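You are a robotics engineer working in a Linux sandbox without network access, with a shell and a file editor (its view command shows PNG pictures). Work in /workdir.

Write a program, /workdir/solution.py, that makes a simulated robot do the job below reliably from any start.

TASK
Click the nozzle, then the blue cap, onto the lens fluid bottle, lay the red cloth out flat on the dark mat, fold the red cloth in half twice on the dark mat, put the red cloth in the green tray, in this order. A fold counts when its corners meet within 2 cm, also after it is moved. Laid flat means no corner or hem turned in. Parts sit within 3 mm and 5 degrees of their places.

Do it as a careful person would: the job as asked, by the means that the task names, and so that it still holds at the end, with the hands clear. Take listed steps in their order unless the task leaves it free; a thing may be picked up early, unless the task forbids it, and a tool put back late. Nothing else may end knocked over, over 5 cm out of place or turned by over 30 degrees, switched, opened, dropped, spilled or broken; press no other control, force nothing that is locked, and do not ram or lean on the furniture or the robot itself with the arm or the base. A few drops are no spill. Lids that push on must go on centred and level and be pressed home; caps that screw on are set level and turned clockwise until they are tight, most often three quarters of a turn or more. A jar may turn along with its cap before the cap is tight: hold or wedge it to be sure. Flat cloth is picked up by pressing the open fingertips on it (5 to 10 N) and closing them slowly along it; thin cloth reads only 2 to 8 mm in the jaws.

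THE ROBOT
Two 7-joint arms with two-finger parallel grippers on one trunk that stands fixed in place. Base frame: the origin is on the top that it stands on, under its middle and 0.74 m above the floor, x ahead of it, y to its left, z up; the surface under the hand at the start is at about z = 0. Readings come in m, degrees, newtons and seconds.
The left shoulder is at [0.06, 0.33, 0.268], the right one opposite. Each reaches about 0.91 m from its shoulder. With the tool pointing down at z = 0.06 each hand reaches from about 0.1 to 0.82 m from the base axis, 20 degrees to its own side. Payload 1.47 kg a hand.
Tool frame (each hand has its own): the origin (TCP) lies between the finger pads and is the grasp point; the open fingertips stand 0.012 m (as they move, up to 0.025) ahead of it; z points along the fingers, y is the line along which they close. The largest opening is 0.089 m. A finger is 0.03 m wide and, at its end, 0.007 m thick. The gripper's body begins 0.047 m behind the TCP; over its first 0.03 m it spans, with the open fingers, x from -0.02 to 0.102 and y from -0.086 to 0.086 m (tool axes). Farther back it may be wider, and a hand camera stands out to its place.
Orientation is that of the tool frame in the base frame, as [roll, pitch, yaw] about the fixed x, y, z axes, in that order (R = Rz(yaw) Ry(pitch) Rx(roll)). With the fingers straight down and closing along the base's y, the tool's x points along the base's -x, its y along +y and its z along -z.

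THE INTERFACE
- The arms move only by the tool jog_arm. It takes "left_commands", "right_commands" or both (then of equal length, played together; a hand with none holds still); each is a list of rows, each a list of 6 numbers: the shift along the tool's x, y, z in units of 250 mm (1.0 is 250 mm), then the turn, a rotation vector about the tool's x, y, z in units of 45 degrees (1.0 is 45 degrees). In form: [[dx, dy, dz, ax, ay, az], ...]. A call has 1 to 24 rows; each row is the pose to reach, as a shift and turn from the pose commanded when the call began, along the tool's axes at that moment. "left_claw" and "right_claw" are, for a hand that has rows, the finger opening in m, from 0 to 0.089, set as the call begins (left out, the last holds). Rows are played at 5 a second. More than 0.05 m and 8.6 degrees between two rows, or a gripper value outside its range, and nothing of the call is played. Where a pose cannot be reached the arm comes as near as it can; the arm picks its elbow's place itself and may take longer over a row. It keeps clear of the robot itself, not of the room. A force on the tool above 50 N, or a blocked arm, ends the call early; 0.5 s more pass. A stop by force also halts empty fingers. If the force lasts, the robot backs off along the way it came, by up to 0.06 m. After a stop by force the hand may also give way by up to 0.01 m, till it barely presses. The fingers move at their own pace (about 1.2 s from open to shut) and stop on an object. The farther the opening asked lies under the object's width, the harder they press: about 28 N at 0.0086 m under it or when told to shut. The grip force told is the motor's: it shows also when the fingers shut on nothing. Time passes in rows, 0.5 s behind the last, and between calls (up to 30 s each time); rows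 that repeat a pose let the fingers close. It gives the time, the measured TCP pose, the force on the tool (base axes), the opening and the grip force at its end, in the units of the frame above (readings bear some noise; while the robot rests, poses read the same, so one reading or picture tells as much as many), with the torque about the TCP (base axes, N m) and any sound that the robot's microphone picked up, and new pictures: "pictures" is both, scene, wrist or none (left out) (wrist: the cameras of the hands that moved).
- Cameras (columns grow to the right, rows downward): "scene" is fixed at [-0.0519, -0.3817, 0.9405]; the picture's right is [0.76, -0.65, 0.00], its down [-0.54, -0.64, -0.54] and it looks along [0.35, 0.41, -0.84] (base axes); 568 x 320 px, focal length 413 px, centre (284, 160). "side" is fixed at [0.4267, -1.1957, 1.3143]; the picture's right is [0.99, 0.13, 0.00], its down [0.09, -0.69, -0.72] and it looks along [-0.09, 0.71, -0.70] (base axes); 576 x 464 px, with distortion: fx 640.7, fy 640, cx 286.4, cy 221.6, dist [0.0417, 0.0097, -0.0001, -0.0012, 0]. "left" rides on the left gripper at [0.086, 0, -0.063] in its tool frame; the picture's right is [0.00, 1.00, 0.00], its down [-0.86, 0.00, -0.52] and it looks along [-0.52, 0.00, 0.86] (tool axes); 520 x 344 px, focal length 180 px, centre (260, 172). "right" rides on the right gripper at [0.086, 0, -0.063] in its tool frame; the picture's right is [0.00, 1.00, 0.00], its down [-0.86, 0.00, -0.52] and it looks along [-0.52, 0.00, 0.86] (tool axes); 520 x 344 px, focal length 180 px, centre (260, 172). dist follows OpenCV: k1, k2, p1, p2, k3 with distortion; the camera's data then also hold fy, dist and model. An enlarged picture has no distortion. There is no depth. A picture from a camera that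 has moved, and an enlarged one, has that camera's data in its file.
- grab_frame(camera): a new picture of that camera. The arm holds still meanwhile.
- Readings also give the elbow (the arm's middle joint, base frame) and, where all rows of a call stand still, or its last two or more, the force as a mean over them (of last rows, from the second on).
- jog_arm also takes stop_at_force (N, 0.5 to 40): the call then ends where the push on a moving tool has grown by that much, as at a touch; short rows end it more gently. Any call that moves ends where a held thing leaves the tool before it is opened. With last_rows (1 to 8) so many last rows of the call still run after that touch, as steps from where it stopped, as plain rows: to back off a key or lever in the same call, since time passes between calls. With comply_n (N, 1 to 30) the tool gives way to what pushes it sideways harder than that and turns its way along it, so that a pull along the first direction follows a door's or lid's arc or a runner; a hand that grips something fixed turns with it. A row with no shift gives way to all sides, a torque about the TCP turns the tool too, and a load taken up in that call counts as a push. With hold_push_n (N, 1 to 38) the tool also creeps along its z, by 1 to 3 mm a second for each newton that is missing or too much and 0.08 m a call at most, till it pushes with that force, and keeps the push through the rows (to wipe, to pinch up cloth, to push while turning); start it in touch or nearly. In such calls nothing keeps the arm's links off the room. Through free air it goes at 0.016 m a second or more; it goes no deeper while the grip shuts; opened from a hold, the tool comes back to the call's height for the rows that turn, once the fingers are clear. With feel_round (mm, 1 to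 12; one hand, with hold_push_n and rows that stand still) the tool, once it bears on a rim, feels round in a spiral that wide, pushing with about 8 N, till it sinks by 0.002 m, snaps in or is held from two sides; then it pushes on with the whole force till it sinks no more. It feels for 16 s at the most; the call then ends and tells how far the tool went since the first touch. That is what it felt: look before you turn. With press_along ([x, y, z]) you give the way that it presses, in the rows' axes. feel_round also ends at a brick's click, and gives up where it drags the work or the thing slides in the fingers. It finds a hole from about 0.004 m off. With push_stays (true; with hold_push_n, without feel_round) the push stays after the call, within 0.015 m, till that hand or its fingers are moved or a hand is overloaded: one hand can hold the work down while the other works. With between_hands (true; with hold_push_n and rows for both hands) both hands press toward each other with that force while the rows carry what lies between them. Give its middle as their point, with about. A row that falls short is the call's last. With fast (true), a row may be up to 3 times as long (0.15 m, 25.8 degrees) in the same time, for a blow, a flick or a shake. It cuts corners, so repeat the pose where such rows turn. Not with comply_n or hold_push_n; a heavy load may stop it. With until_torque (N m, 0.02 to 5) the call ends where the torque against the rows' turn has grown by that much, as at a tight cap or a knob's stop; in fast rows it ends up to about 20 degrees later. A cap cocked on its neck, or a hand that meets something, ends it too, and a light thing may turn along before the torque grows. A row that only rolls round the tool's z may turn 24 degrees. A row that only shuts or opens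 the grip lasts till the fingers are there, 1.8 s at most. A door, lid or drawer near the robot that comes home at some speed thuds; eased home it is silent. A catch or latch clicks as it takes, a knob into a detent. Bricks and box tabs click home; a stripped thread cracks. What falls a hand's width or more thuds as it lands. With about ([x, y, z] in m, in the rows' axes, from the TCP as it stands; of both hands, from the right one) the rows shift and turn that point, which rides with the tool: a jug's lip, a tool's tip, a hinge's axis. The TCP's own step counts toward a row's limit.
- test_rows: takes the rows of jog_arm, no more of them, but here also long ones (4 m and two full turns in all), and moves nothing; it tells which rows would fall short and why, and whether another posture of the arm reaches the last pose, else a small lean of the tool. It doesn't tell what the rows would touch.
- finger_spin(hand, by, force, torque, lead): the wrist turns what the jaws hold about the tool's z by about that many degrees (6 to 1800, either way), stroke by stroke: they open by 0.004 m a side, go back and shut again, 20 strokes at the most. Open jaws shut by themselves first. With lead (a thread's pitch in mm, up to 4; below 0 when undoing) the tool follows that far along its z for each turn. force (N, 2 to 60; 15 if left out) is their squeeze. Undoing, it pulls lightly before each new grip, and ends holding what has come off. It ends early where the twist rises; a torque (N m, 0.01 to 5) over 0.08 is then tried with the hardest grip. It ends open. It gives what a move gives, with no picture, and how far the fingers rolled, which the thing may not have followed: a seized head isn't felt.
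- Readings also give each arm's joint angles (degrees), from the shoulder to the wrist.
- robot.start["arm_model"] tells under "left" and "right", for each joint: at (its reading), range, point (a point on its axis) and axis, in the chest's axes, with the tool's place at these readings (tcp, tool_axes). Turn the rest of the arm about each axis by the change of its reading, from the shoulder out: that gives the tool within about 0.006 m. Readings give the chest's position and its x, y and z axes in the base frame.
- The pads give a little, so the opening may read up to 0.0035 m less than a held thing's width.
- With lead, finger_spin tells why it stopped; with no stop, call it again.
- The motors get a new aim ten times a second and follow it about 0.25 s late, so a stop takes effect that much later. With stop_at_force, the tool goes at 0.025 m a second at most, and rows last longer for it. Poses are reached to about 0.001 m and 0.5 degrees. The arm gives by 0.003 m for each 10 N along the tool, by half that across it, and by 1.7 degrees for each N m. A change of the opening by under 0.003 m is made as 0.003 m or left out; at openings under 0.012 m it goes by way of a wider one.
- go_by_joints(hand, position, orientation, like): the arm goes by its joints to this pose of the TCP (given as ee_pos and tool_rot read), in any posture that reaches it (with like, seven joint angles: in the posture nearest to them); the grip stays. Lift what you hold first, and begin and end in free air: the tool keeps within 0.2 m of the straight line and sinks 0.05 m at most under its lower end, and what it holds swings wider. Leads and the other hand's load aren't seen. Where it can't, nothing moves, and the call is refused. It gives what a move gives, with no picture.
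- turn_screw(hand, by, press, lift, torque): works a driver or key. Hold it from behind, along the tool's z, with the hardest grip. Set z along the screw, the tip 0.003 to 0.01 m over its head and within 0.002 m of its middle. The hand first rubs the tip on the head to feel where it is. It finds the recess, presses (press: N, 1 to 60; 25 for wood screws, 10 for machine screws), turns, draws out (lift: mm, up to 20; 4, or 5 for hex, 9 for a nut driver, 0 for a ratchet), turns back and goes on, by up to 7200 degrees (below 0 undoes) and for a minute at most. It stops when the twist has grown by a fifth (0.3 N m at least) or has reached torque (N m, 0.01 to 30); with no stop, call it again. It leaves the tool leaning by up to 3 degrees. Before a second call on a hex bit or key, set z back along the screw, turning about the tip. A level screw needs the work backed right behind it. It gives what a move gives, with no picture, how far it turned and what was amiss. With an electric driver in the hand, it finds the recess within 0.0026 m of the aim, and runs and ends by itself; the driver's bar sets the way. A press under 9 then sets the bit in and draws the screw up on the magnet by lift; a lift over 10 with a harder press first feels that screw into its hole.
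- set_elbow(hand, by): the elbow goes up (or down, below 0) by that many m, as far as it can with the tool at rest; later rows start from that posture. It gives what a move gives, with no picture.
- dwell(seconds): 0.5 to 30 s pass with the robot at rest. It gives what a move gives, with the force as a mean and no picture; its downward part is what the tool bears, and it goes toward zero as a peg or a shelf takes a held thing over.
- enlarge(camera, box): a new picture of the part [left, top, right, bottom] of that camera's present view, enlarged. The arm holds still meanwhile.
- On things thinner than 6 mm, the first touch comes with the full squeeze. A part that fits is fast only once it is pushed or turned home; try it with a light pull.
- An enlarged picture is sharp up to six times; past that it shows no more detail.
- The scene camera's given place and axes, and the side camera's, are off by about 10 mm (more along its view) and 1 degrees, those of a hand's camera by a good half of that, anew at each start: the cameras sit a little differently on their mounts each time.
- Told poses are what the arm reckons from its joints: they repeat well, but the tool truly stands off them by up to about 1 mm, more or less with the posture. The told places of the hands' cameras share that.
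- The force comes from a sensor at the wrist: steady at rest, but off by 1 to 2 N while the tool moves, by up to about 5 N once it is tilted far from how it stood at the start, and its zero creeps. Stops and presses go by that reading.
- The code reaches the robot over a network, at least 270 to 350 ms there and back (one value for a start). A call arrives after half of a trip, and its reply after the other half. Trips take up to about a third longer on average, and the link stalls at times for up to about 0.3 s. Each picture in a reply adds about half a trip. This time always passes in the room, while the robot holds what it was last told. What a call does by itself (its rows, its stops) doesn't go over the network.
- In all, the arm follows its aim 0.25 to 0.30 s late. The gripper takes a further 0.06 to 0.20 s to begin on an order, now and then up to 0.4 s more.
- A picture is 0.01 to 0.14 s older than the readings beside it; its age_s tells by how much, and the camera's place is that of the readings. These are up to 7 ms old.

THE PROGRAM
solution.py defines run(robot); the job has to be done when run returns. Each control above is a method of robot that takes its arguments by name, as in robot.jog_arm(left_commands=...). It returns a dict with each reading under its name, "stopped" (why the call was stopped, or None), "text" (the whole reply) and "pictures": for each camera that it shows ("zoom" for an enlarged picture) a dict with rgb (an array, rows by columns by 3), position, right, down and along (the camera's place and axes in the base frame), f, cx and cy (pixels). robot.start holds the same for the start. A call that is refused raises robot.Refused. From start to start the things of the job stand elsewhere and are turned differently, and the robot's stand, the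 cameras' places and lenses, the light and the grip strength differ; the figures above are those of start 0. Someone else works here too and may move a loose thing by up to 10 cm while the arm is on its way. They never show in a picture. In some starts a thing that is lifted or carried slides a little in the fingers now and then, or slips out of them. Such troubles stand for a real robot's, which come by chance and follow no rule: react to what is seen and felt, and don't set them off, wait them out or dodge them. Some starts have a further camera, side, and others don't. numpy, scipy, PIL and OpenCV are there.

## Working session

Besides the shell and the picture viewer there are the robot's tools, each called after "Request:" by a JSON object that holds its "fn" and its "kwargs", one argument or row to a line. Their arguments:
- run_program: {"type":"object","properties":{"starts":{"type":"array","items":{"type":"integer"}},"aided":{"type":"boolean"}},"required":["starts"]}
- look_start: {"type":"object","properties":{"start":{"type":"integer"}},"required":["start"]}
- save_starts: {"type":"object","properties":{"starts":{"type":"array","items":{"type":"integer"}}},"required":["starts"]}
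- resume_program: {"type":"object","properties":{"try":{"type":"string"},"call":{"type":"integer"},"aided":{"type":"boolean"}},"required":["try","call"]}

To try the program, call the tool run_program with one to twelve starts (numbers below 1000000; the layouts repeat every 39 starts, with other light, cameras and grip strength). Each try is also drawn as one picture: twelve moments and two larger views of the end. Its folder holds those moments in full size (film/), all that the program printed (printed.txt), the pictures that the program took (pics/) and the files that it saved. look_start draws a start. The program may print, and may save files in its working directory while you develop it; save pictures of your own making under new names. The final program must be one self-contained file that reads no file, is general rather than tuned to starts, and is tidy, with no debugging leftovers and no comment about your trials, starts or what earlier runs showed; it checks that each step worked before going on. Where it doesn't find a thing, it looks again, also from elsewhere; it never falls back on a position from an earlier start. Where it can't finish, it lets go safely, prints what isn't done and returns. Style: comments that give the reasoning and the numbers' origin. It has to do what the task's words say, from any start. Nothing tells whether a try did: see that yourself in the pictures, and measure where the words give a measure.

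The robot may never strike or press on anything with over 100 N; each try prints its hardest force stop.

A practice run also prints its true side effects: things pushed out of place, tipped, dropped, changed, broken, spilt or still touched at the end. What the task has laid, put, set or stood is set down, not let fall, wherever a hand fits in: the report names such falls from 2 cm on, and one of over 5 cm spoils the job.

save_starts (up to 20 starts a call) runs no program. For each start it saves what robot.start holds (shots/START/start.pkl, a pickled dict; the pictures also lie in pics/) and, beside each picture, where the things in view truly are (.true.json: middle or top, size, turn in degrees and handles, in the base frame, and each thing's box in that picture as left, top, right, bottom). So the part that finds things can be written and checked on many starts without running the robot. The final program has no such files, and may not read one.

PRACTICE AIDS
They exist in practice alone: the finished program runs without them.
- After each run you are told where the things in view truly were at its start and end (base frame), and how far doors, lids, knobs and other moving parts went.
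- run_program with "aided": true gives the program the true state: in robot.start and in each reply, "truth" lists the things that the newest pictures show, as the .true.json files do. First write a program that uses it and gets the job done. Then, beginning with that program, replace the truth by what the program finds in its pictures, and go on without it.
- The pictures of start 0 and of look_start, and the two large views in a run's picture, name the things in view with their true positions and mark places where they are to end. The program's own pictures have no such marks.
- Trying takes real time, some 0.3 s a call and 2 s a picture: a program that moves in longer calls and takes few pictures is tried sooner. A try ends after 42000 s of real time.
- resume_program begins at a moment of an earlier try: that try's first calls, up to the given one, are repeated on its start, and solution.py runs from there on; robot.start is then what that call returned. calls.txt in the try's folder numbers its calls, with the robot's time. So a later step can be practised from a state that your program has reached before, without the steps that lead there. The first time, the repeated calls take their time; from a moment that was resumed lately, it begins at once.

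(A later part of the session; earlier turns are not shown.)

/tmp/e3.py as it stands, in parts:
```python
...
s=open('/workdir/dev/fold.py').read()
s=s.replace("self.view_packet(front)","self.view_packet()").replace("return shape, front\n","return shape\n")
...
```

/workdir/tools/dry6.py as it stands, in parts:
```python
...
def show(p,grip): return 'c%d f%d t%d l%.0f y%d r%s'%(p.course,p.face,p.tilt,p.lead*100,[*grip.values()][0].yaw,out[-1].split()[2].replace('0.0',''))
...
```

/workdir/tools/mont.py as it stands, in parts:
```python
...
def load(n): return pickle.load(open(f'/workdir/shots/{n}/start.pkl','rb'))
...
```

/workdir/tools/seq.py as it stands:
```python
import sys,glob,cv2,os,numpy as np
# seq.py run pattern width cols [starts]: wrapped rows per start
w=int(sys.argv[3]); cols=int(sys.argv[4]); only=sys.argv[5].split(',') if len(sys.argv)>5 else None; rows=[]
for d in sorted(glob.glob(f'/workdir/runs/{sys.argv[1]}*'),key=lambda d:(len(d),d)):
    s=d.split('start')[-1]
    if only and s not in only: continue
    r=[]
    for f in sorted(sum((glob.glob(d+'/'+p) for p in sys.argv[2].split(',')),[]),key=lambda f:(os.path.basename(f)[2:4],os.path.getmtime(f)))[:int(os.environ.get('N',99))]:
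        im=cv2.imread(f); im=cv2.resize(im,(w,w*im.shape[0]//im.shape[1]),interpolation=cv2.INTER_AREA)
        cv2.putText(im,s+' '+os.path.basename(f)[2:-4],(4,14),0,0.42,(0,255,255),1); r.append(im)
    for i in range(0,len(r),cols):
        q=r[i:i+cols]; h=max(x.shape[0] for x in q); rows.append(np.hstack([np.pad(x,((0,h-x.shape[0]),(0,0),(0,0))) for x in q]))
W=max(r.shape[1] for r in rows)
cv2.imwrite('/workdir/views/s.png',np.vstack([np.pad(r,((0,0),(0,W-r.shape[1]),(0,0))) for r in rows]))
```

```bash
cd /workdir && grep -n -i -B7 -A3 "stop" runs/110_start30/log.txt | cut -c1-210 | head -40; N=10 python3 tools/seq.py 110 'v_*' 190 8 30 >/dev/null; ls runs/110_start30/ | tr '\n' ' '
```

```text
14-VARIANT 3158
15-VARIANT 3158
16-  #20 go_by_joints t39.5 real31 {'hand': 'right'} | r n0 [0.2427, -0.3006, 0.3371] F[-0.4, 0.7, -0.1] w0.0889 g0.0 J[24, -72, -1, 149, -11, 91, 40] 
17-LOOK 1 flat call 22 t 39.5 area 0.229 open 0.22 top 0.052 sides [139. 234. 139. 234.] miss [35. 31. 22. 76.] d [63, 141, 126, 98, 203, 49] [(None, 99), (None, 103), (None, 94), (0, 119), (None, 67), (None, 1
18-PAIR None h 0.17 worth 2.16 over False
19-  #23 go_by_joints t42.8 real34 {'hand': 'right'} | r n0 [0.2951, -0.4432, 0.2004] F[0.0, 0.3, 0.0] w0.0889 g0.0 J[-34, -43, 7, 157, 5, 66, 42] 
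20-  #24 go_by_joints t46.1 real36 {'hand': 'left'} | l n0 [0.1861, -0.0702, 0.1987] F[0.2, 0.0, 0.3] w0.0889 g0.1 J[69, -8, 3, 130, 1, 57, -2] 
21:  #25 jog_arm t53.1 real41 {'stop_at_force': 15} | l n5 [0.2325, -0.2135, 0.1988] F[-0.3, 0.3, 0.4] w0.0889 g0.0 J[68, 9, 5, 116, 2, 37, -3] left hand out of reach, approached as far as the arm can: row 4 (r
22-PAIR None h 0.15 worth 2.09 over False
23-  #26 go_by_joints t54.7 real42 {'hand': 'left'} | l n0 [0.1873, -0.0699, 0.1987] F[-0.1, 0.4, 0.1] w0.0889 g0.0 J[66, -8, 6, 131, 1, 57, -2] 
24-  #27 go_by_joints t57.9 real44 {'hand': 'left'} | l n0 [0.2593, 0.4889, 0.2803] F[-0.1, 0.5, 0.4] w0.0889 g0.1 J[-38, -46, 0, 146, 0, 80, -28] 
25-  #28 go_by_joints t59.2 real45 {'hand': 'right'} | r n0 [0.3037, -0.4183, 0.2] F[0.1, 0.0, 0.3] w0.0889 g0.0 J[-20, -35, -7, 152, 6, 71, 49] 
26-  #29 go_by_joints t62.3 real47 {'hand': 'left'} | l n0 [0.185, -0.0709, 0.1985] F[0.1, 0.3, 0.6] w0.0889 g0.2 J[70, -8, 2, 130, 0, 57, -1] 
27-  #30 go_by_joints t63.9 real48 {'hand': 'left'} | l n0 [0.2365, -0.2357, 0.1981] F[-0.3, 0.2, 0.3] w0.0889 g0.1 J[99, 12, -28, 117, 16, 29, -14] 
28-TEST every row is in reach
29-WAY 1
30-  #32 jog_arm t66.0 real51 {'left_claw': 0.045, 'right_claw': 0.045} | l n5 [0.2485, -0.2681, 0.0497] F[-0.3, 0.2, 0.4] w0.0452 g0.1 J[92, 38, -22, 101, 24, 33, -17] | r n5 [0.2916, -0.3898, 0.0503] F[0.2, 0
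31:  #33 jog_arm t68.1 real58 {'stop_at_force': 3} | l n9 [0.2483, -0.269, 0.0279] F[-0.3, 0.2, 0.7] w0.0452 g0.5 J[91, 40, -20, 101, 25, 30, -18] stopped in row 6 (left hand): the force on the tool changed by 
32:  #34 jog_arm t70.2 real66 {'stop_at_force': 3} | r n9 [0.2923, -0.3898, 0.0286] F[0.2, -0.1, 1.6] w0.0449 g0.2 J[-13, -12, -7, 169, 16, 32, 41] stopped in row 6 (right hand): the force on the tool changed b
33-  #35 jog_arm t73.1 real83 {'hold_push_n': 6, 'left_claw': 0.0055, 'right_claw': 0.0055} | l n2 [0.2492, -0.271, 0.0291] F[-0.9, 1.6, 7.1] w0.0105 g13.8 J[90, 40, -20, 100, 25, 31, -18] | r n2 [0.2927, -0.39
34-  #36 jog_arm t79.0 real130 {'left_claw': 0.0, 'right_claw': 0.0} | l n1 [0.2488, -0.2712, 0.0292] F[-1.0, 0.6, 6.8] w0.0066 g28.4 J[90, 40, -20, 101, 25, 30, -18] | r n1 [0.2927, -0.3901, 0.0315] F[-0.9, -0
35-  #37 jog_arm t80.4 real141 {} | l n3 [0.2489, -0.2694, 0.0445] F[-0.2, 0.2, 0.3] w0.0031 g28.1 J[91, 38, -20, 101, 24, 32, -17] | r n3 [0.2917, -0.3895, 0.049] F[0.2, 0.1, 0.1] w0.0027 g28.0 J[-15, -18, -7,
36-PINCH [('left', 0.0031, 28.1), ('right', 0.0027, 28.0)]
37-  #38 jog_arm t86.4 real183 {} | l n22 [0.2227, 0.2281, 0.3809] F[0.0, 0.3, 0.2] w0.0031 g28.3 J[85, -62, -21, 130, -20, 109, -26] | r n22 [0.2247, 0.1004, 0.3759] F[0.1, -0.4, 0.1] w0.0027 g28.0 J[-19, -47,
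38:  #39 jog_arm t88.0 real194 {'stop_at_force': 2} | l n22 [0.2222, 0.2365, 0.3818] F[0.1, -1.1, 0.3] w0.0031 g28.0 J[84, -63, -21, 130, -20, 110, -27] | r n22 [0.2249, 0.0916, 0.3769] F[0.3, 1.4, 0.2] w0.0027
39-TAUT 0.140 ['left', 'right']
40-  #40 jog_arm t90.8 real213 {} | l n6 [0.2245, 0.2346, 0.3793] F[-0.1, 0.3, 0.5] w0.0031 g27.8 J[84, -63, -21, 131, -20, 109, -27] | r n6 [0.2265, 0.0959, 0.3794] F[0.2, -0.3, 0.0] w0.0027 g27.9 J[-19, -47, 
41-  #41 jog_arm t96.7 real253 {} | l n21 [0.5412, 0.2348, 0.0457] F[-0.2, 0.3, 0.0] w0.0031 g27.6 J[125, -56, -105, 119, -65, 63, -42] | r n21 [0.5376, 0.0979, 0.0435] F[0.4, -0.1, 0.9] w0.0027 g27.7 J[-91, -6
--
52-PAIR 1 2 0.22 worth 3.03 over False
53-  #53 go_by_joints t120.5 real303 {'hand': 'left'} | l n0 [0.4593, 0.2633, 0.2001] F[-0.1, 0.4, 0.4] w0.0889 g0.1 J[-7, -11, 16, 133, 4, 58, 97] 
54-  #54 go_by_joints t124.3 real306 {'hand': 'right'} | r n0 [0.365, -0.0412, 0.2] F[0.0, -0.1, -0.4] w0.0885 g0.0 J[29, -8, 14, 130, 2, 57, 134] 
55-  #55 go_by_joints t125.9 real307 {'hand': 'right'} | r n0 [0.4221, 0.0122, 0.1999] F[0.1, -0.1, -0.7] w0.0885 g0.2 J[57, 7, -14, 113, 2, 60, 135] 
56-TEST every row is in reach
57-WAY -1
58-  #57 jog_arm t128.0 real309 {'left_claw': 0.045, 'right_claw': 0.045} | l n5 [0.4554, 0.233, 0.0495] F[0.2, 0.5, 0.6] w0.0452 g0.1 J[-5, 8, 18, 142, -5, 31, 108] | r n5 [0.427, 0.0412, 0.0497] F[-0.2, -0.5,
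59:  #58 jog_arm t130.2 real315 {'stop_at_force': 3} | l n9 [0.456, 0.2328, 0.026] F[0.0, 0.6, 2.1] w0.0452 g0.4 J[-4, 12, 17, 142, -8, 27, 110] stopped in row 7 (left hand): the force on the tool changed by as
60:  #59 jog_arm t132.5 real324 {'stop_at_force': 3} | r n10 [0.4276, 0.0415, 0.025] F[-0.1, 0.0, 0.8] w0.0449 g0.4 J[55, 28, -10, 116, 8, 36, 132] stopped in row 8 (right hand): the force on the tool changed b
61-  #60 jog_arm t135.6 real335 {'hold_push_n': 6, 'left_claw': 0.0055, 'right_claw': 0.0055} | l n2 [0.4563, 0.2333, 0.027] F[-0.3, 0.4, 2.9] w0.0051 g0.1 J[-4, 12, 16, 142, -8, 26, 110] | r n2 [0.428, 0.0431,
62-  #61 jog_arm t137.1 real342 {'left_claw': 0.0, 'right_claw': 0.0} | l n1 [0.4562, 0.2337, 0.0268] F[0.4, 0.2, 4.1] w0.0027 g17.3 J[-4, 12, 17, 142, -8, 26, 110] | r n1 [0.4278, 0.0429, 0.0258] F[-0.2, 0.0, 
calls.txt data.pkl film film.png log.txt pics printed.txt solution.py v_01flat.jpg v_02flat.jpg v_03flat.jpg v_04flat.jpg v_05flat.jpg v_06strip.jpg v_07packet.jpg v_08packet.jpg v_09packet.jpg v_10packet.jpg v_11flat.jpg v_12flat.jpg v_13flat.jpg v_14flat.jpg v_15flat.jpg v_16flat.jpg v_17flat.jpg v_18flat.jpg 
```

```bash
cd /workdir && grep -h -B9 -A3 -E "50 N|above 50|blocked" runs/110_start30/log.txt | sed -E 's/ J\[[^]]*\]//g; s/real[0-9]+ //' | cut -c1-260 | head -16
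```

```text
  #416 jog_arm t849.4 {'stop_at_force': 3} | r n9 [0.5525, -0.0142, 0.0453] F[-0.3, 0.4, 0.1] w0.0445 g0.7 stopped in row 3 (right hand): the force on the tool changed by as much as was asked; the commanded pose now lies on the row's line, as far along as the 
  #417 jog_arm t850.6 {'stop_at_force': 3} | r n9 [0.5525, -0.0142, 0.0454] F[-0.2, 0.4, -0.3] w0.0445 g0.1 stopped in row 2 (right hand): the force on the tool changed by as much as was asked; the commanded pose now lies on the row's line, as far along as the
  #418 jog_arm t851.9 {'stop_at_force': 3} | r n9 [0.5529, -0.0138, 0.0454] F[0.2, 1.1, 0.1] w0.0445 g0.1 stopped in row 2 (right hand): the force on the tool changed by as much as was asked; the commanded pose now lies on the row's line, as far along as the t
  #419 jog_arm t853.3 {'hold_push_n': 12} | r n3 [0.556, -0.0152, 0.0429] F[0.5, -3.0, 8.7] w0.046 g2.3 
  #420 jog_arm t856.2 {'hold_push_n': 12, 'right_claw': 0.0055} | r n2 [0.5557, -0.0115, 0.0463] F[-0.8, 0.9, 13.8] w0.0 g3.6 
  #421 jog_arm t862.1 {'right_claw': 0.0} | r n1 [0.5557, -0.0115, 0.0461] F[-0.3, 1.4, 12.3] w0.0 g6.4 
  #422 jog_arm t863.3 {} | r n2 [0.5518, -0.0138, 0.0572] F[0.1, 0.3, -0.9] w0.0 g15.2 stopped in row 2 (right hand): the held thing left the tool; the commanded pose is now the measured one
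  #423 jog_arm t864.4 {} | r n1 [0.5561, -0.0116, 0.0667] F[0.1, 0.3, -0.8] w0.0 g22.4 
PINCH [('right', 0.0, 22.4)]
  #424 jog_arm t865.8 {} | r n2 [0.5557, -0.0117, 0.0459] F[0.0, 0.6, 0.5] w0.0 g23.0 stops so far: 1, the hardest at 50 N / stopped in row 2 (right hand): the force on the tool passed its limit at 50 N (the readings are from after the stop); the commanded pos
  #425 jog_arm t867.0 {'hold_push_n': 5} | r n2 [0.5563, -0.0112, 0.0459] F[-1.9, -0.7, 6.1] w0.0 g21.8 stops so far: 1, the hardest at 50 N
  #426 jog_arm t869.0 {'hold_push_n': 5, 'right_claw': 0.049} | r n3 [0.5566, -0.012, 0.0434] F[-0.7, -0.5, 4.3] w0.0491 g0.9 stops so far: 1, the hardest at 50 N
  #427 jog_arm t870.2 {'right_claw': 0.045} | r n2 [0.5515, -0.0145, 0.0477] F[0.5, 0.8, -0.8] w0.0452 g0.1 stops so far: 1, the hardest at 50 N
  #428 jog_arm t871.5 {'stop_at_force': 3} | r n9 [0.5525, -0.0141, 0.0454] F[-0.4, 0.6, 0.1] w0.0452 g0.1 stops so far: 1, the hardest at 50 N / stopped in row 3 (right hand): the force on the tool changed by as much as was asked; the commanded pose now lies 
  #429 jog_arm t872.8 {'stop_at_force': 3} | r n9 [0.5525, -0.0146, 0.0454] F[-0.9, 0.7, 0.8] w0.0452 g0.1 stops so far: 1, the hardest at 50 N / stopped in row 3 (right hand): the force on the tool changed by as much as was asked; the commanded pose now lies 
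  #430 jog_arm t874.1 {'stop_at_force': 3} | r n9 [0.5529, -0.0145, 0.0454] F[0.1, 0.4, 0.0] w0.0452 g0.2 stops so far: 1, the hardest at 50 N / stopped in row 2 (right hand): the force on the tool changed by as much as was asked; the commanded pose now lies o
```

```bash
cd /workdir && cat > tools/pin5.py <<'EOF'
import sys,glob,re,pickle,numpy as np,collections
R=collections.defaultdict(list)
for run in sys.argv[1:]:
  for d in sorted(glob.glob(f'runs/{run}_start*')):
    D={x['n']:x for x in pickle.load(open(d+'/data.pkl','rb')) if x['tag'] in('flat','strip')}
    over=0;n=0;st=None
    for l in open(d+'/log.txt'):
        w=l.split()
        if not w: continue
        if w[0]=='LOOK': n=int(w[1])
        elif w[0]=='PAIR': o=w[-1]=='True'
        elif w[0]=='TAUT': over+=o
        elif w[0]=='FOLD1':
            st=1; b=np.radians(float(w[-3])); C=np.array(D[n]['truth']['own_corners'])[:,:2]; C-=C.mean(0); par=int(np.sign(C[0,0]*C[1,1]-C[0,1]*C[1,0]))
            u=np.array([np.cos(b),np.sin(b)]); e=np.array([u[1],-u[0]]); k=int(np.argmax(C@(u+e)))
        elif l.startswith('STAGE strip'): st=2
        elif w[0]=='PINCH' and st==2:
            m=re.search(r"t', ([0-9.]+), ([0-9.]+)",l); R[(par,k)].append('%.0f%s'%(float(m.group(1))*1e4,'o'*over)); st=3
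        elif l.startswith('ST hung') and st==3:
            m=re.search(r'OI\s+(-?\d+) FB\s+(-?\d+)\s+(-?\d+)',l); R[(par,k)][-1]+='(%s,%s)'%m.groups()[:2]; st=None
for k in sorted(R): print(k,*sorted(R[k]))
EOF
python3 tools/pin5.py 081 082 090 091 109 110
```

```text
(-1, 0) 17o(27,-43) 29o(9,-3) 33(11,-7) 44(5,-7)
(-1, 1) 20(10,-18) 20o(15,10) 23o(12,7) 31o(11,1)
(-1, 2) 15(7,-9) 19o(23,-6) 20o(36,-22) 35(12,-5)
(-1, 3) 15o(14,1) 16ooo(15,14) 22o(2,6)
(1, 0) 15(31,-19) 19(22,-6) 23(10,-0) 28(6,-7) 29(10,6) 29(13,-11) 32(13,-6) 35(8,0) 37(8,-8) 38(9,-9) 40(17,-10) 40(5,1) 41(11,-11) 41(13,-5)
(1, 1) 14oo(8,30) 15(44,3) 20 20(2,-15) 20(2,5) 20(3,4) 23(5,-9) 24(11,15) 24(27,-26) 25(11,7) 28(12,12) 28(9,6) 29(12,6) 31(14,5) 31(8,13) 32(11,4) 33(14,4) 34(9,-1) 36(5,3) 36(8,19) 37(13,5) 39(8,18) 40(10,16) 40(10,21)
(1, 2) 16(51,18) 24 24(8,2) 29(8,-8) 40(6,-3) 40(8,-6)
(1, 3) 20(7,-4) 23(12,9) 24(9,17) 28(8,12) 34(8,11) 36(11,17) 36(6,15) 39(16,11) 43(9,15) 44(9,10)
```

```bash
cd /workdir && cat > tools/ov.py <<'EOF'
import sys,glob,re,cv2,numpy as np
ims=[]
for run in sys.argv[1:]:
  for d in sorted(glob.glob(f'runs/{run}_start*')):
    n=0; way=''
    for l in open(d+'/log.txt'):
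        w=l.split()
        if not w: continue
        if w[0]=='LOOK': n=int(w[1]); miss=re.search(r'miss (\[.*?\])',l).group(1)
        elif w[0]=='FAULTS': F=l.strip()
        elif w[0]=='WAY': way+='+' if w[1]=='1' else '-'
        elif w[0]=='PAIR' and w[-1]=='True':
            im=cv2.resize(cv2.imread(f'{d}/v_{n:02d}flat.jpg')[70:450,70:450],(300,300)); cv2.putText(im,d[5:].replace('_start','.')+' %d %s'%(n,way),(60,150),0,0.6,(0,255,0),2); ims.append(im); print(d[5:],n,re.sub(r'[ .]+',' ',miss+F[7:])[:150]); break
ims+=[ims[0]*0]*(-len(ims)%5); cv2.imwrite('views/s.png',np.vstack([np.hstack(ims[i:i+5]) for i in range(0,len(ims),5)]))
EOF
python3 tools/ov.py 082 090 091 109 110
```

```text
082_start12 6 [-1 4 23 6 ][(38, 0, 0 98), (22, 1, 0 98), (38, 2, 0 02), (22, 3, 0 02)] angles [ 96 84 121 104 ] on mat True rehung 1
082_start2 12 [ 9 2 23 1 ][(34, 0, 0 98), (41, 1, 0 02), (53, 1, 0 5), (80, 1, 0 98), (34, 2, 0 02), (80, 3, 0 02), (53, 3, 0 5), (41, 3, 0 98)] angles [ 98 87 135 
082_start23 18 [ 6 6 41 8 ][(63, 0, 0 98), (20, 1, 0 02), (31, 1, 0 5), (96, 1, 0 98), (63, 2, 0 02), (96, 3, 0 02), (31, 3, 0 5), (20, 3, 0 98)] angles [ 98 108 138
090_start30 8 [ 3 3 8 30 ][(39, 0, 0 02), (27, 1, 0 02), (14, 1, 0 5), (46, 1, 0 98), (39, 2, 0 98), (46, 3, 0 02), (14, 3, 0 5), (27, 3, 0 98)] angles [104 88 107 
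090_start31 10 [ 2 22 2 1 ][(32, 0, 0 98), (32, 1, 0 02), (32, 2, 0 02), (32, 3, 0 98)] angles [ 96 132 103 89 ] on mat True rehung 0
091_start12 11 [21 12 2 -1 ][(21, 0, 0 02), (55, 1, 0 02), (10, 1, 0 5), (13, 1, 0 98), (21, 2, 0 98), (13, 3, 0 02), (10, 3, 0 5), (55, 3, 0 98)] angles [ 99 135 10
109_start113 5 [13 4 3 6 ][(13, 0, 0 02), (14, 1, 0 02), (13, 2, 0 98), (14, 3, 0 98)] angles [123 107 96 95 ] on mat True rehung 1
109_start30 10 [ 3 4 2 13 ][(9, 1, 0 02), (9, 3, 0 98)] angles [101 107 99 135 ] on mat True rehung 2
109_start50 8 [ 9 22 4 4 ][(17, 0, 0 02), (13, 0, 0 98), (44, 1, 0 02), (13, 2, 0 02), (17, 2, 0 98), (44, 3, 0 98)] angles [102 125 94 101 ] on mat True rehung 1
109_start53 13 [9 0 8 3 ][(14, 0, 0 02), (20, 0, 0 5), (12, 0, 0 98), (8, 1, 0 02), (12, 2, 0 02), (20, 2, 0 5), (14, 2, 0 98), (8, 3, 0 98)] angles [108 102 91 97 ]
110_start28 15 [ 4 -0 17 -1 ][(44, 0, 0 02), (17, 0, 0 5), (9, 1, 0 02), (21, 1, 0 98), (17, 2, 0 5), (44, 2, 0 98), (21, 3, 0 02), (9, 3, 0 98)] angles [105 96 105 
110_start34 9 [ 8 -0 7 35 ][(50, 0, 0 02), (9, 0, 0 98), (10, 1, 0 5), (55, 1, 0 98), (9, 2, 0 02), (50, 2, 0 98), (55, 3, 0 02), (10, 3, 0 5)] angles [113 94 91 13
110_start71 4 [11 3 6 0 ][(18, 1, 0 02), (18, 3, 0 98)] angles [122 97 105 89 ] on mat True rehung 0
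```

View /workdir/views/s.png

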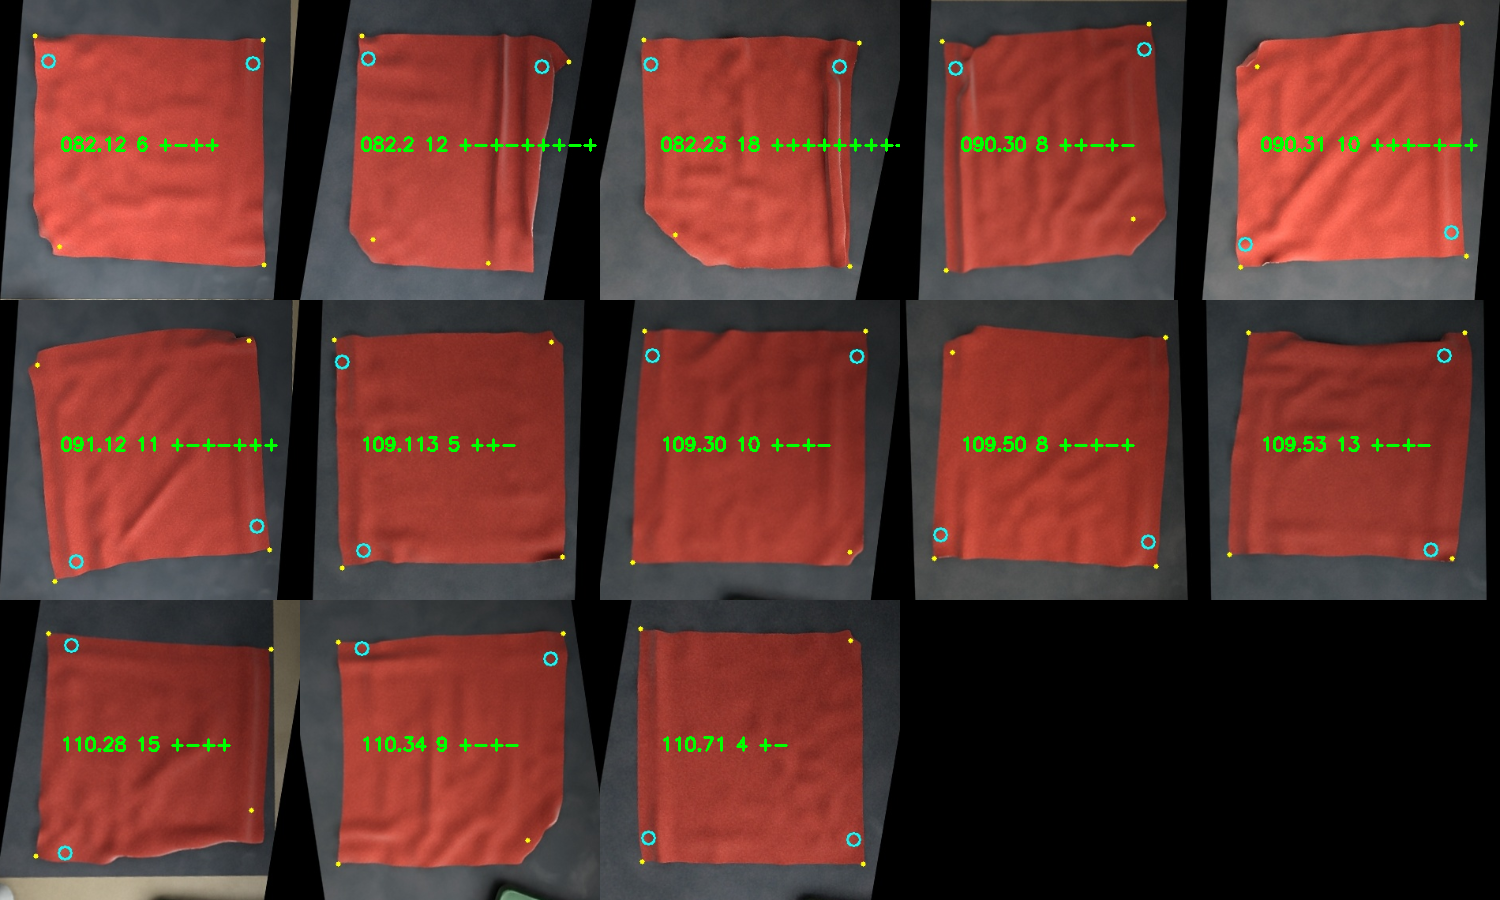

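```bash
cd /workdir && cat > tools/ov2.py <<'EOF'
import sys,pickle,cv2,numpy as np
cases=[('082_start12',6,(-1,-1)),('090_start30',8,(1,-1)),('090_start31',10,(-1,1)),('109_start113',5,(1,1)),('109_start30',10,(1,-1)),('109_start50',8,(-1,1)),('110_start34',9,(1,-1)),('110_start71',4,(1,1))]
rows=[]
for d,n,q in cases:
    D={x['n']:x for x in pickle.load(open(f'runs/{d}/data.pkl','rb')) if x['tag']=='flat'}
    k=int(np.argmax(np.array(D[n]['truth']['own_corners'])[:,:2]@q)); show=[1]; m=0
    for l in open(f'runs/{d}/log.txt'):
        w=l.split()
        if w and w[0]=='LOOK': m=int(w[1])
        if w and w[0] in('TAUT','FETCH') and m<n: show.append(m+1)
    row=[]
    for m in show[:6]:
        im=cv2.imread(f'runs/{d}/v_{m:02d}flat.jpg'); c=np.array(D[m]['truth']['own_corners'])[k]; x,y=((c[:2]-D[m]['mid'])*1000+260).astype(int)
        cv2.circle(im,(x,len(im)-y),14,(0,255,0),3); im=im[40:480,40:480].copy(); cv2.putText(im,'%s.%d z%.0f'%(d.replace('_start','.'),m,c[2]*1000),(5,430),0,1.2,(255,255,255),3); row.append(cv2.resize(im,(200,200)))
    rows.append(np.hstack(row+[row[0]*0]*(6-len(row))))
cv2.imwrite('views/s.png',np.vstack(rows))
EOF
python3 tools/ov2.py
```

```text
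(no output)
```

View /workdir/views/s.png

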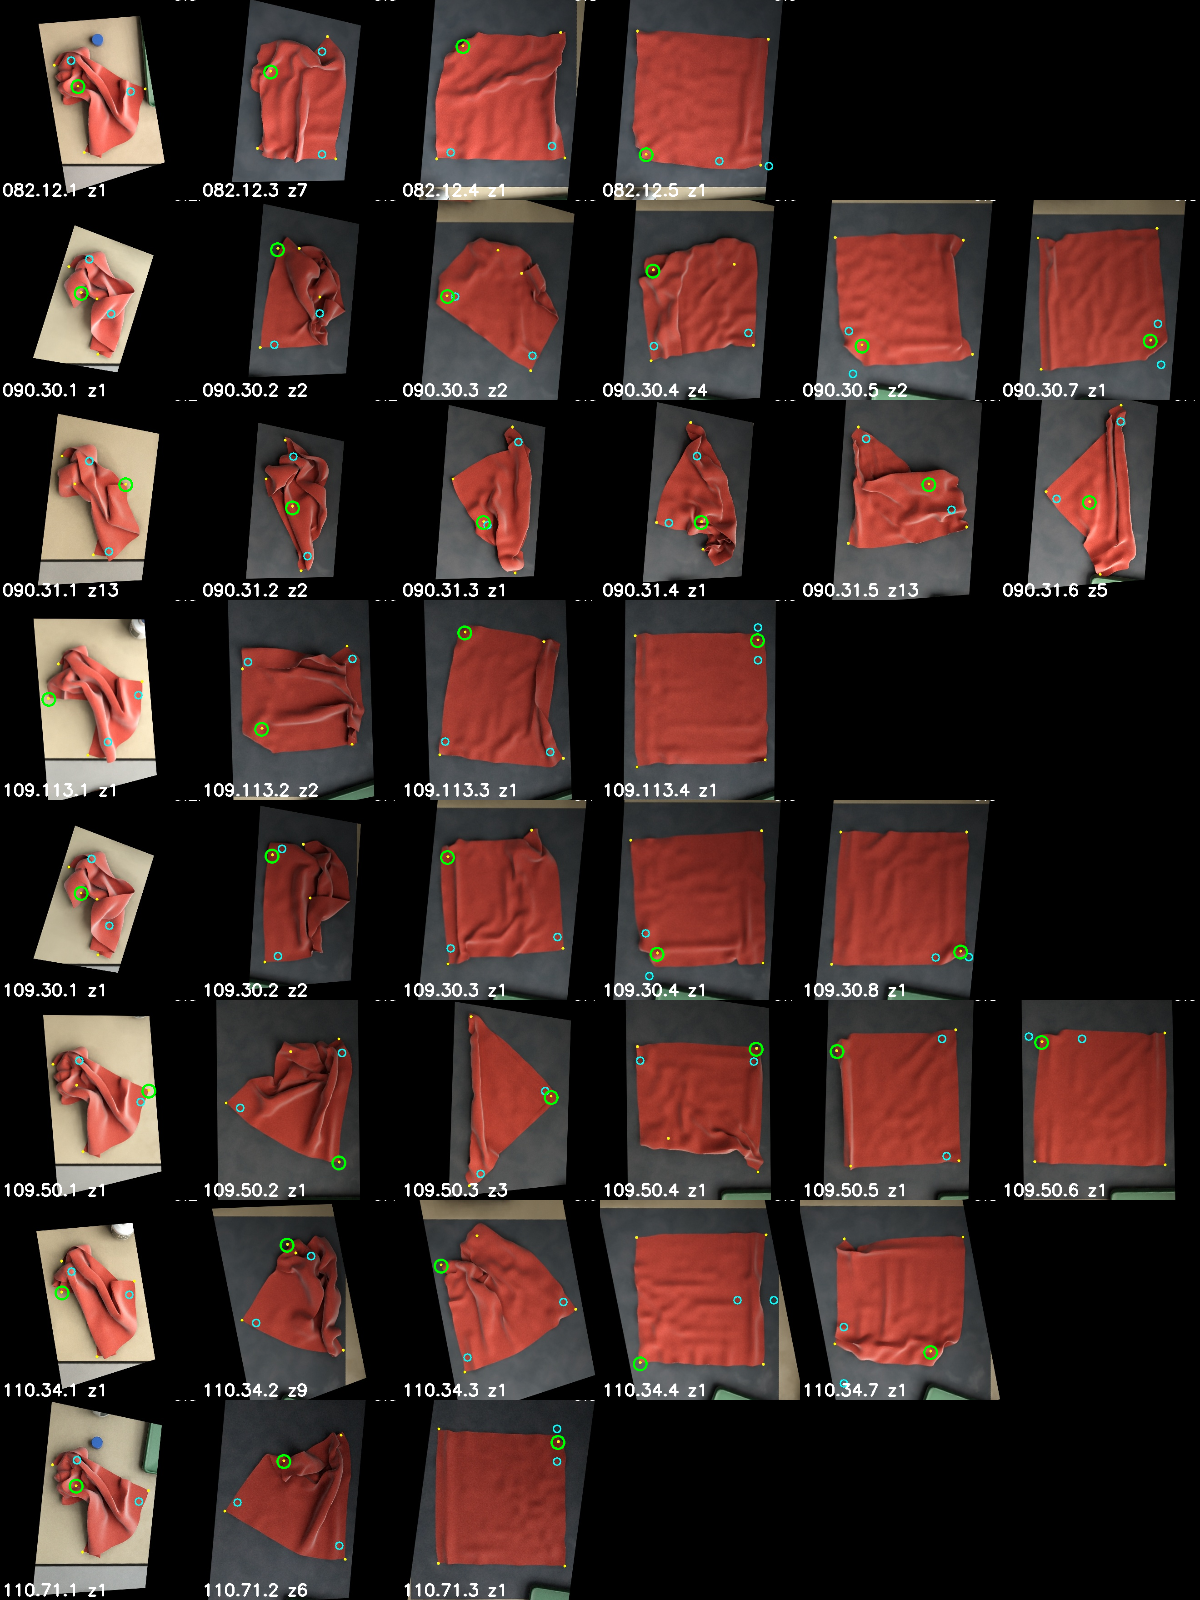

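```bash
cd /workdir && grep -h -A1 "def " dev/flatten_v*.py dev/old_cloth.py | grep '"""' | sort -u | grep -i -E "under|ear|corner|flap" | cut -c1-190; grep -n "def move" -A28 dev/motion.py; grep -n "def touch" -A24 dev/motion.py;  grep -n "def astride" -A22 dev/motion.py; grep -h "^LOOK [34] " runs/110_start71/log.txt | cut -c1-60;  grep -h "^LOOK [789] " runs/110_start34/log.txt | cut -c1-60
```

```text
        """Drag the open cloth along the mat, pressing on its leading corner. False if that can't be done."""
        """Lift a strip by the top layer at its two loose corners, or a packet at its one."""
        """Pinch the middle line at both hems and lift: the halves hang face to face, corner on corner."""
        """Pinch up the cloth under each hand; returns the hands that hold it.
        """Press shut fingertips on two corners and slide them apart. False if the hands can't."""
        """Press the shut fingers on the cloth and open them: the rear one holds it, the front one sweeps."""
        """Pull the shorter diagonal out: a woven cloth keeps a skew, which would part the folded corners."""
        """Spread the cloth again and again, each time by its best corners, until it lies flat."""
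        """Spread the cloth by its best corners until it lies open, then sweep out what is left.
        """Spread the cloth by its best corners until it lies open, then sweep out what is left."""
        """Sweep once along a hem and out over a dog-ear. True if anything was done."""
    """(worth, corner, corner) for the four sides of an open cloth. The side toward `avoid` had better hang free."""
    """(worth, corner, point) for points part of the way along a corner's two hems.
    """Two-hand poses, leant as far as the arms need to reach them and to keep clear of each other."""
206:    def move(self, goals, speed=0.22, turn=40.0, rest=0, **options):
207-        """Go through poses at so many m and degrees a second, and rest for so many rows."""
208-        return self.play({hand: path + path[-1:] * rest for hand, path in self.paths(goals, speed, turn).items()}, **options)
209-
210-    def can_go(self, goals):
211-        """Whether the robot, by its own reckoning, could go through these poses from here."""
212-        reply = self.robot.test_rows(**{hand + "_commands": self.rows(hand, path) for hand, path in goals.items()})
213-        LOG("TEST", reply["text"][:230])  #DEV
214-        return "would fall short" not in reply["text"]
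215-
216-    def swing(self, hand, pose):
217-        """Go through free air by the joints, to the posture with the elbow straight up.
218-
219-        Left to themselves over many moves, the elbows wander outward until they meet a wall.
220-        """
221-        side = 1 if hand == "right" else -1
222-        bearing, radius = arm_azimuth(hand, pose.xy), arm_radius(hand, pose.xy)
223-        # Shoulder, elbow and wrist pitch need only be rough; these hold for a hand held high.
224-        like = [side * bearing, 170 * (radius - 0.47), 0, 195 - 190 * radius, 0, 75, side * (bearing - pose.yaw)]
225-        turn = Rotation.from_matrix(pose.R).as_euler("xyz", degrees=True)
226-        reply = self.note(self.robot.go_by_joints(hand=hand, position=pose.p.tolist(), orientation=turn.tolist(),
227-                                                  like=[float(angle) for angle in like]))
228-        self.aim[hand] = self.measured(hand)
229-        self.pushed.discard(hand)
230-        return not reply["stopped"]
231-
232-    def stay(self, hands, rows=1, **options):
233-        return self.play({hand: [self.aim[hand]] * rows for hand in hands}, **options)
LOOK 3 flat call 69 t 154.3 area 0.983 open 0.94 top 0.011 s
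LOOK 4 flat call 85 t 186.9 area 0.995 open 0.95 top 0.01 si
LOOK 7 flat call 164 t 358.9 area 0.872 open 0.83 top 0.022 
LOOK 8 flat call 180 t 390.2 area 0.943 open 0.89 top 0.02 s
LOOK 9 flat call 196 t 422.4 area 0.960 open 0.92 top 0.011 
```

```bash
cd /workdir && tail -32 runs/032*/solution.py | cut -c1-220; grep -n "def touch" -A22 dev/bench.py | cut -c1-160;  grep -h "def astride" -A14 dev/*n.py | head -18| cut -c1-160; cat dev/res2.py
```

```text
    for h,p in poses.items(): b.touch(h,p)
    if pin is not None: b.stay([OTHER[hand]],3,hold_push_n=pin_force)
    b.stay([hand],2,hold_push_n=force)
    b.move({hand:after[hand].but(z=b.aim[hand].z)},speed=0.03,rest=1,hold_push_n=force)
    b.shift(list(poses),up=0.03,speed=0.05)
def corner_grips(w,sh,a,c,deep,along=0.012):
    C=sh.corners; out={}
    for h,i,j in (('left',a,c),('right',c,a)):
        al=unit(C[j]-C[i]); ac=left_of(al)*np.sign(left_of(al)@(sh.middle-C[i])); out[h]=(C[i]+al*along+ac*deep,azimuth(-al))
    return {h:by_fingertips(h,xy,r) for h,(xy,r) in out.items()}
def lay(w,poses,way,drop,press=True):
    b=w.bench; w.hover(poses); w.pinch(poses,push=6.0,settle=0); x0=0.23 if way>0 else 0.585; x1=0.56 if way>0 else 0.30; m=midpoint(poses); turn=wrap(90-bearing(poses))
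    b.move(by_hand([carried(poses,m+(np.array([x0,w.place[1]])-m)*t,0.14+0.22*min(1,2*t),turn*t) for t in np.linspace(0,1,5)]))
    taut,span=w.pull_taut(0.3); b.move(taut,rest=4); taut={h:p.but(lean=(0,0)) for h,p in taut.items()}
    b.move(by_hand([carried(taut,np.array([x,w.place[1]]),z) for x,z in ((x0+way*0.02,0.31),(x1-way*0.05,0.07),(x1,0.045),(x1-way*0.005,0.029+drop))]),speed=0.15)
    if press: b.stay(HANDS,2,hold_push_n=5); b.shift(HANDS,by=(way*0.025,0),speed=0.03,rest=1,claw=0.055,hold_push_n=5)
    w.let_go(HANDS)
def side(sh,direction):
    i=np.argsort(-sh.corners@direction)[:2]; return sorted(i,key=lambda k:-sh.corners[k,1])
def run(robot):
    b=resume(robot); w=ClothWork(b); sh=w.view(tag='flat')
    k=int(np.argmax(sh.missing)); C=sh.corners[k]; u=unit(sh.middle-C); m=sh.missing[k]
    sweep(w,None,C+u*(m+0.009),C+u*(m+0.04),3); sh=w.view(tag='drag')
    lay(w,corner_grips(w,sh,*side(sh,np.array([-1,0])),0.03),1,0.0); sh=w.view(tag='over')
    k=side(sh,np.array([-1,0]))[1]; j=side(sh,np.array([-1,0]))[0]
    for n,(k,j) in enumerate(((k,j),side(sh,np.array([1,0])),side(sh,np.array([1,0]))[::-1])):
        C=sh.corners; al=unit(C[j]-C[k]); ac=left_of(al)*np.sign(left_of(al)@(sh.middle-C[k]))
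        if n==0: sweep(w,C[j]-al*0.03+ac*0.02,C[k]+al*0.07+ac*0.017,C[k]-al*0.02+ac*0.017,3)
        else: sweep(w,C[k]+ac*0.24+al*0.03,C[k]+al*0.02+ac*0.07,C[k]+al*0.02-ac*0.045,3)
        w.view(tag='swept')
    for l in open('log.txt'):
        if l.startswith(('LOOK','SWEEP','PINCH')): print(l.strip()[:150])
147:    def touch(self, hand, pose, thickness=0.012):
148-        """Lower the hand at this place until the fingertips meet what lies there, no thicker than told."""
149-        # The force reading wavers while the tool moves, so a stop in mid-air is no touch.
150-        for _ in range(3):
151-            self.move({hand: pose.but(z=FINGERTIP - 0.02)}, speed=0.025, stop_at_force=3)
152-            if self.aim[hand].z < FINGERTIP + thickness:
153-                return True
154-        return False
155-
156-    def shift(self, hands, by=(0.0, 0.0), up=0.0, **options):
157-        return self.move({hand: self.aim[hand].but(xy=self.aim[hand].xy + by, z=self.aim[hand].z + up)
158-                          for hand in hands}, **options)
159-
160-    def rise(self, hands, z=CLEAR, **options):
161-        return self.move({hand: within_reach(hand, self.aim[hand].but(z=z)) for hand in hands}, **options)
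import glob,os,re
def resume(robot):
    run='/workdir/runs/'+RESUME; log=open(run+'/log.txt').read()
    b=Bench(Spy(robot)); r=b.room
    l=[l for l in log.split('\n') if l.startswith('CALIB')][-1]; b.mounts=eval(l[l.index('{'):],{'array':np.array}); mid=np.array(re.findall(r'\[([^\]]*)\]',l)[0].split(),float); r.mat=Rectangle(mid,0,(.45,.5))
    l=[l for l in log.split('\n') if l.startswith('TRAY')][0]; r.tray=Rectangle(np.array(re.findall(r'\[([^\]]*)\]',l)[0].split(),float),float(l.split(']')[1].split()[0]),(.222,.222))
    b.note(b.robot.grab_frame(camera='scene')); T=b.robot.truth; s=int(run.split('start')[-1])%39
    for f in glob.glob(f'/workdir/shots/{s}/pics/*.true.json'):
        for q in json.load(open(f))['things']: T.setdefault(q['name'],q)
    r.things['bottle']=np.array(T['lens fluid bottle']['centre'][:2]); r.things['cloth']=np.array(T['red cloth']['centre'][:2])
    b.parking['left']=Pose((0.26,max(0.48,mid[1]+0.36)),0.28,10); V.seed=0
    f=[l for l in log.split('\n') if l.startswith('FOLD1')]
    return b,heading(float(f[0].split()[1])-90)
def pop():
    L=[l for l in open('/workdir/queue.txt') if l.strip()]; open('/workdir/queue.txt','w').writelines(L[1:]); return eval('dict(%s)'%L[0]),L[0].strip()
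def run(robot):
    b,closed=resume(robot); spec,text=pop(); LOG('SPEC',text); print(text); fo=Folder(b)
    try: experiment(fo,closed,spec)
    except Exception: LOG("EXC", traceback.format_exc()); print("BUG")
    finish(b)
```

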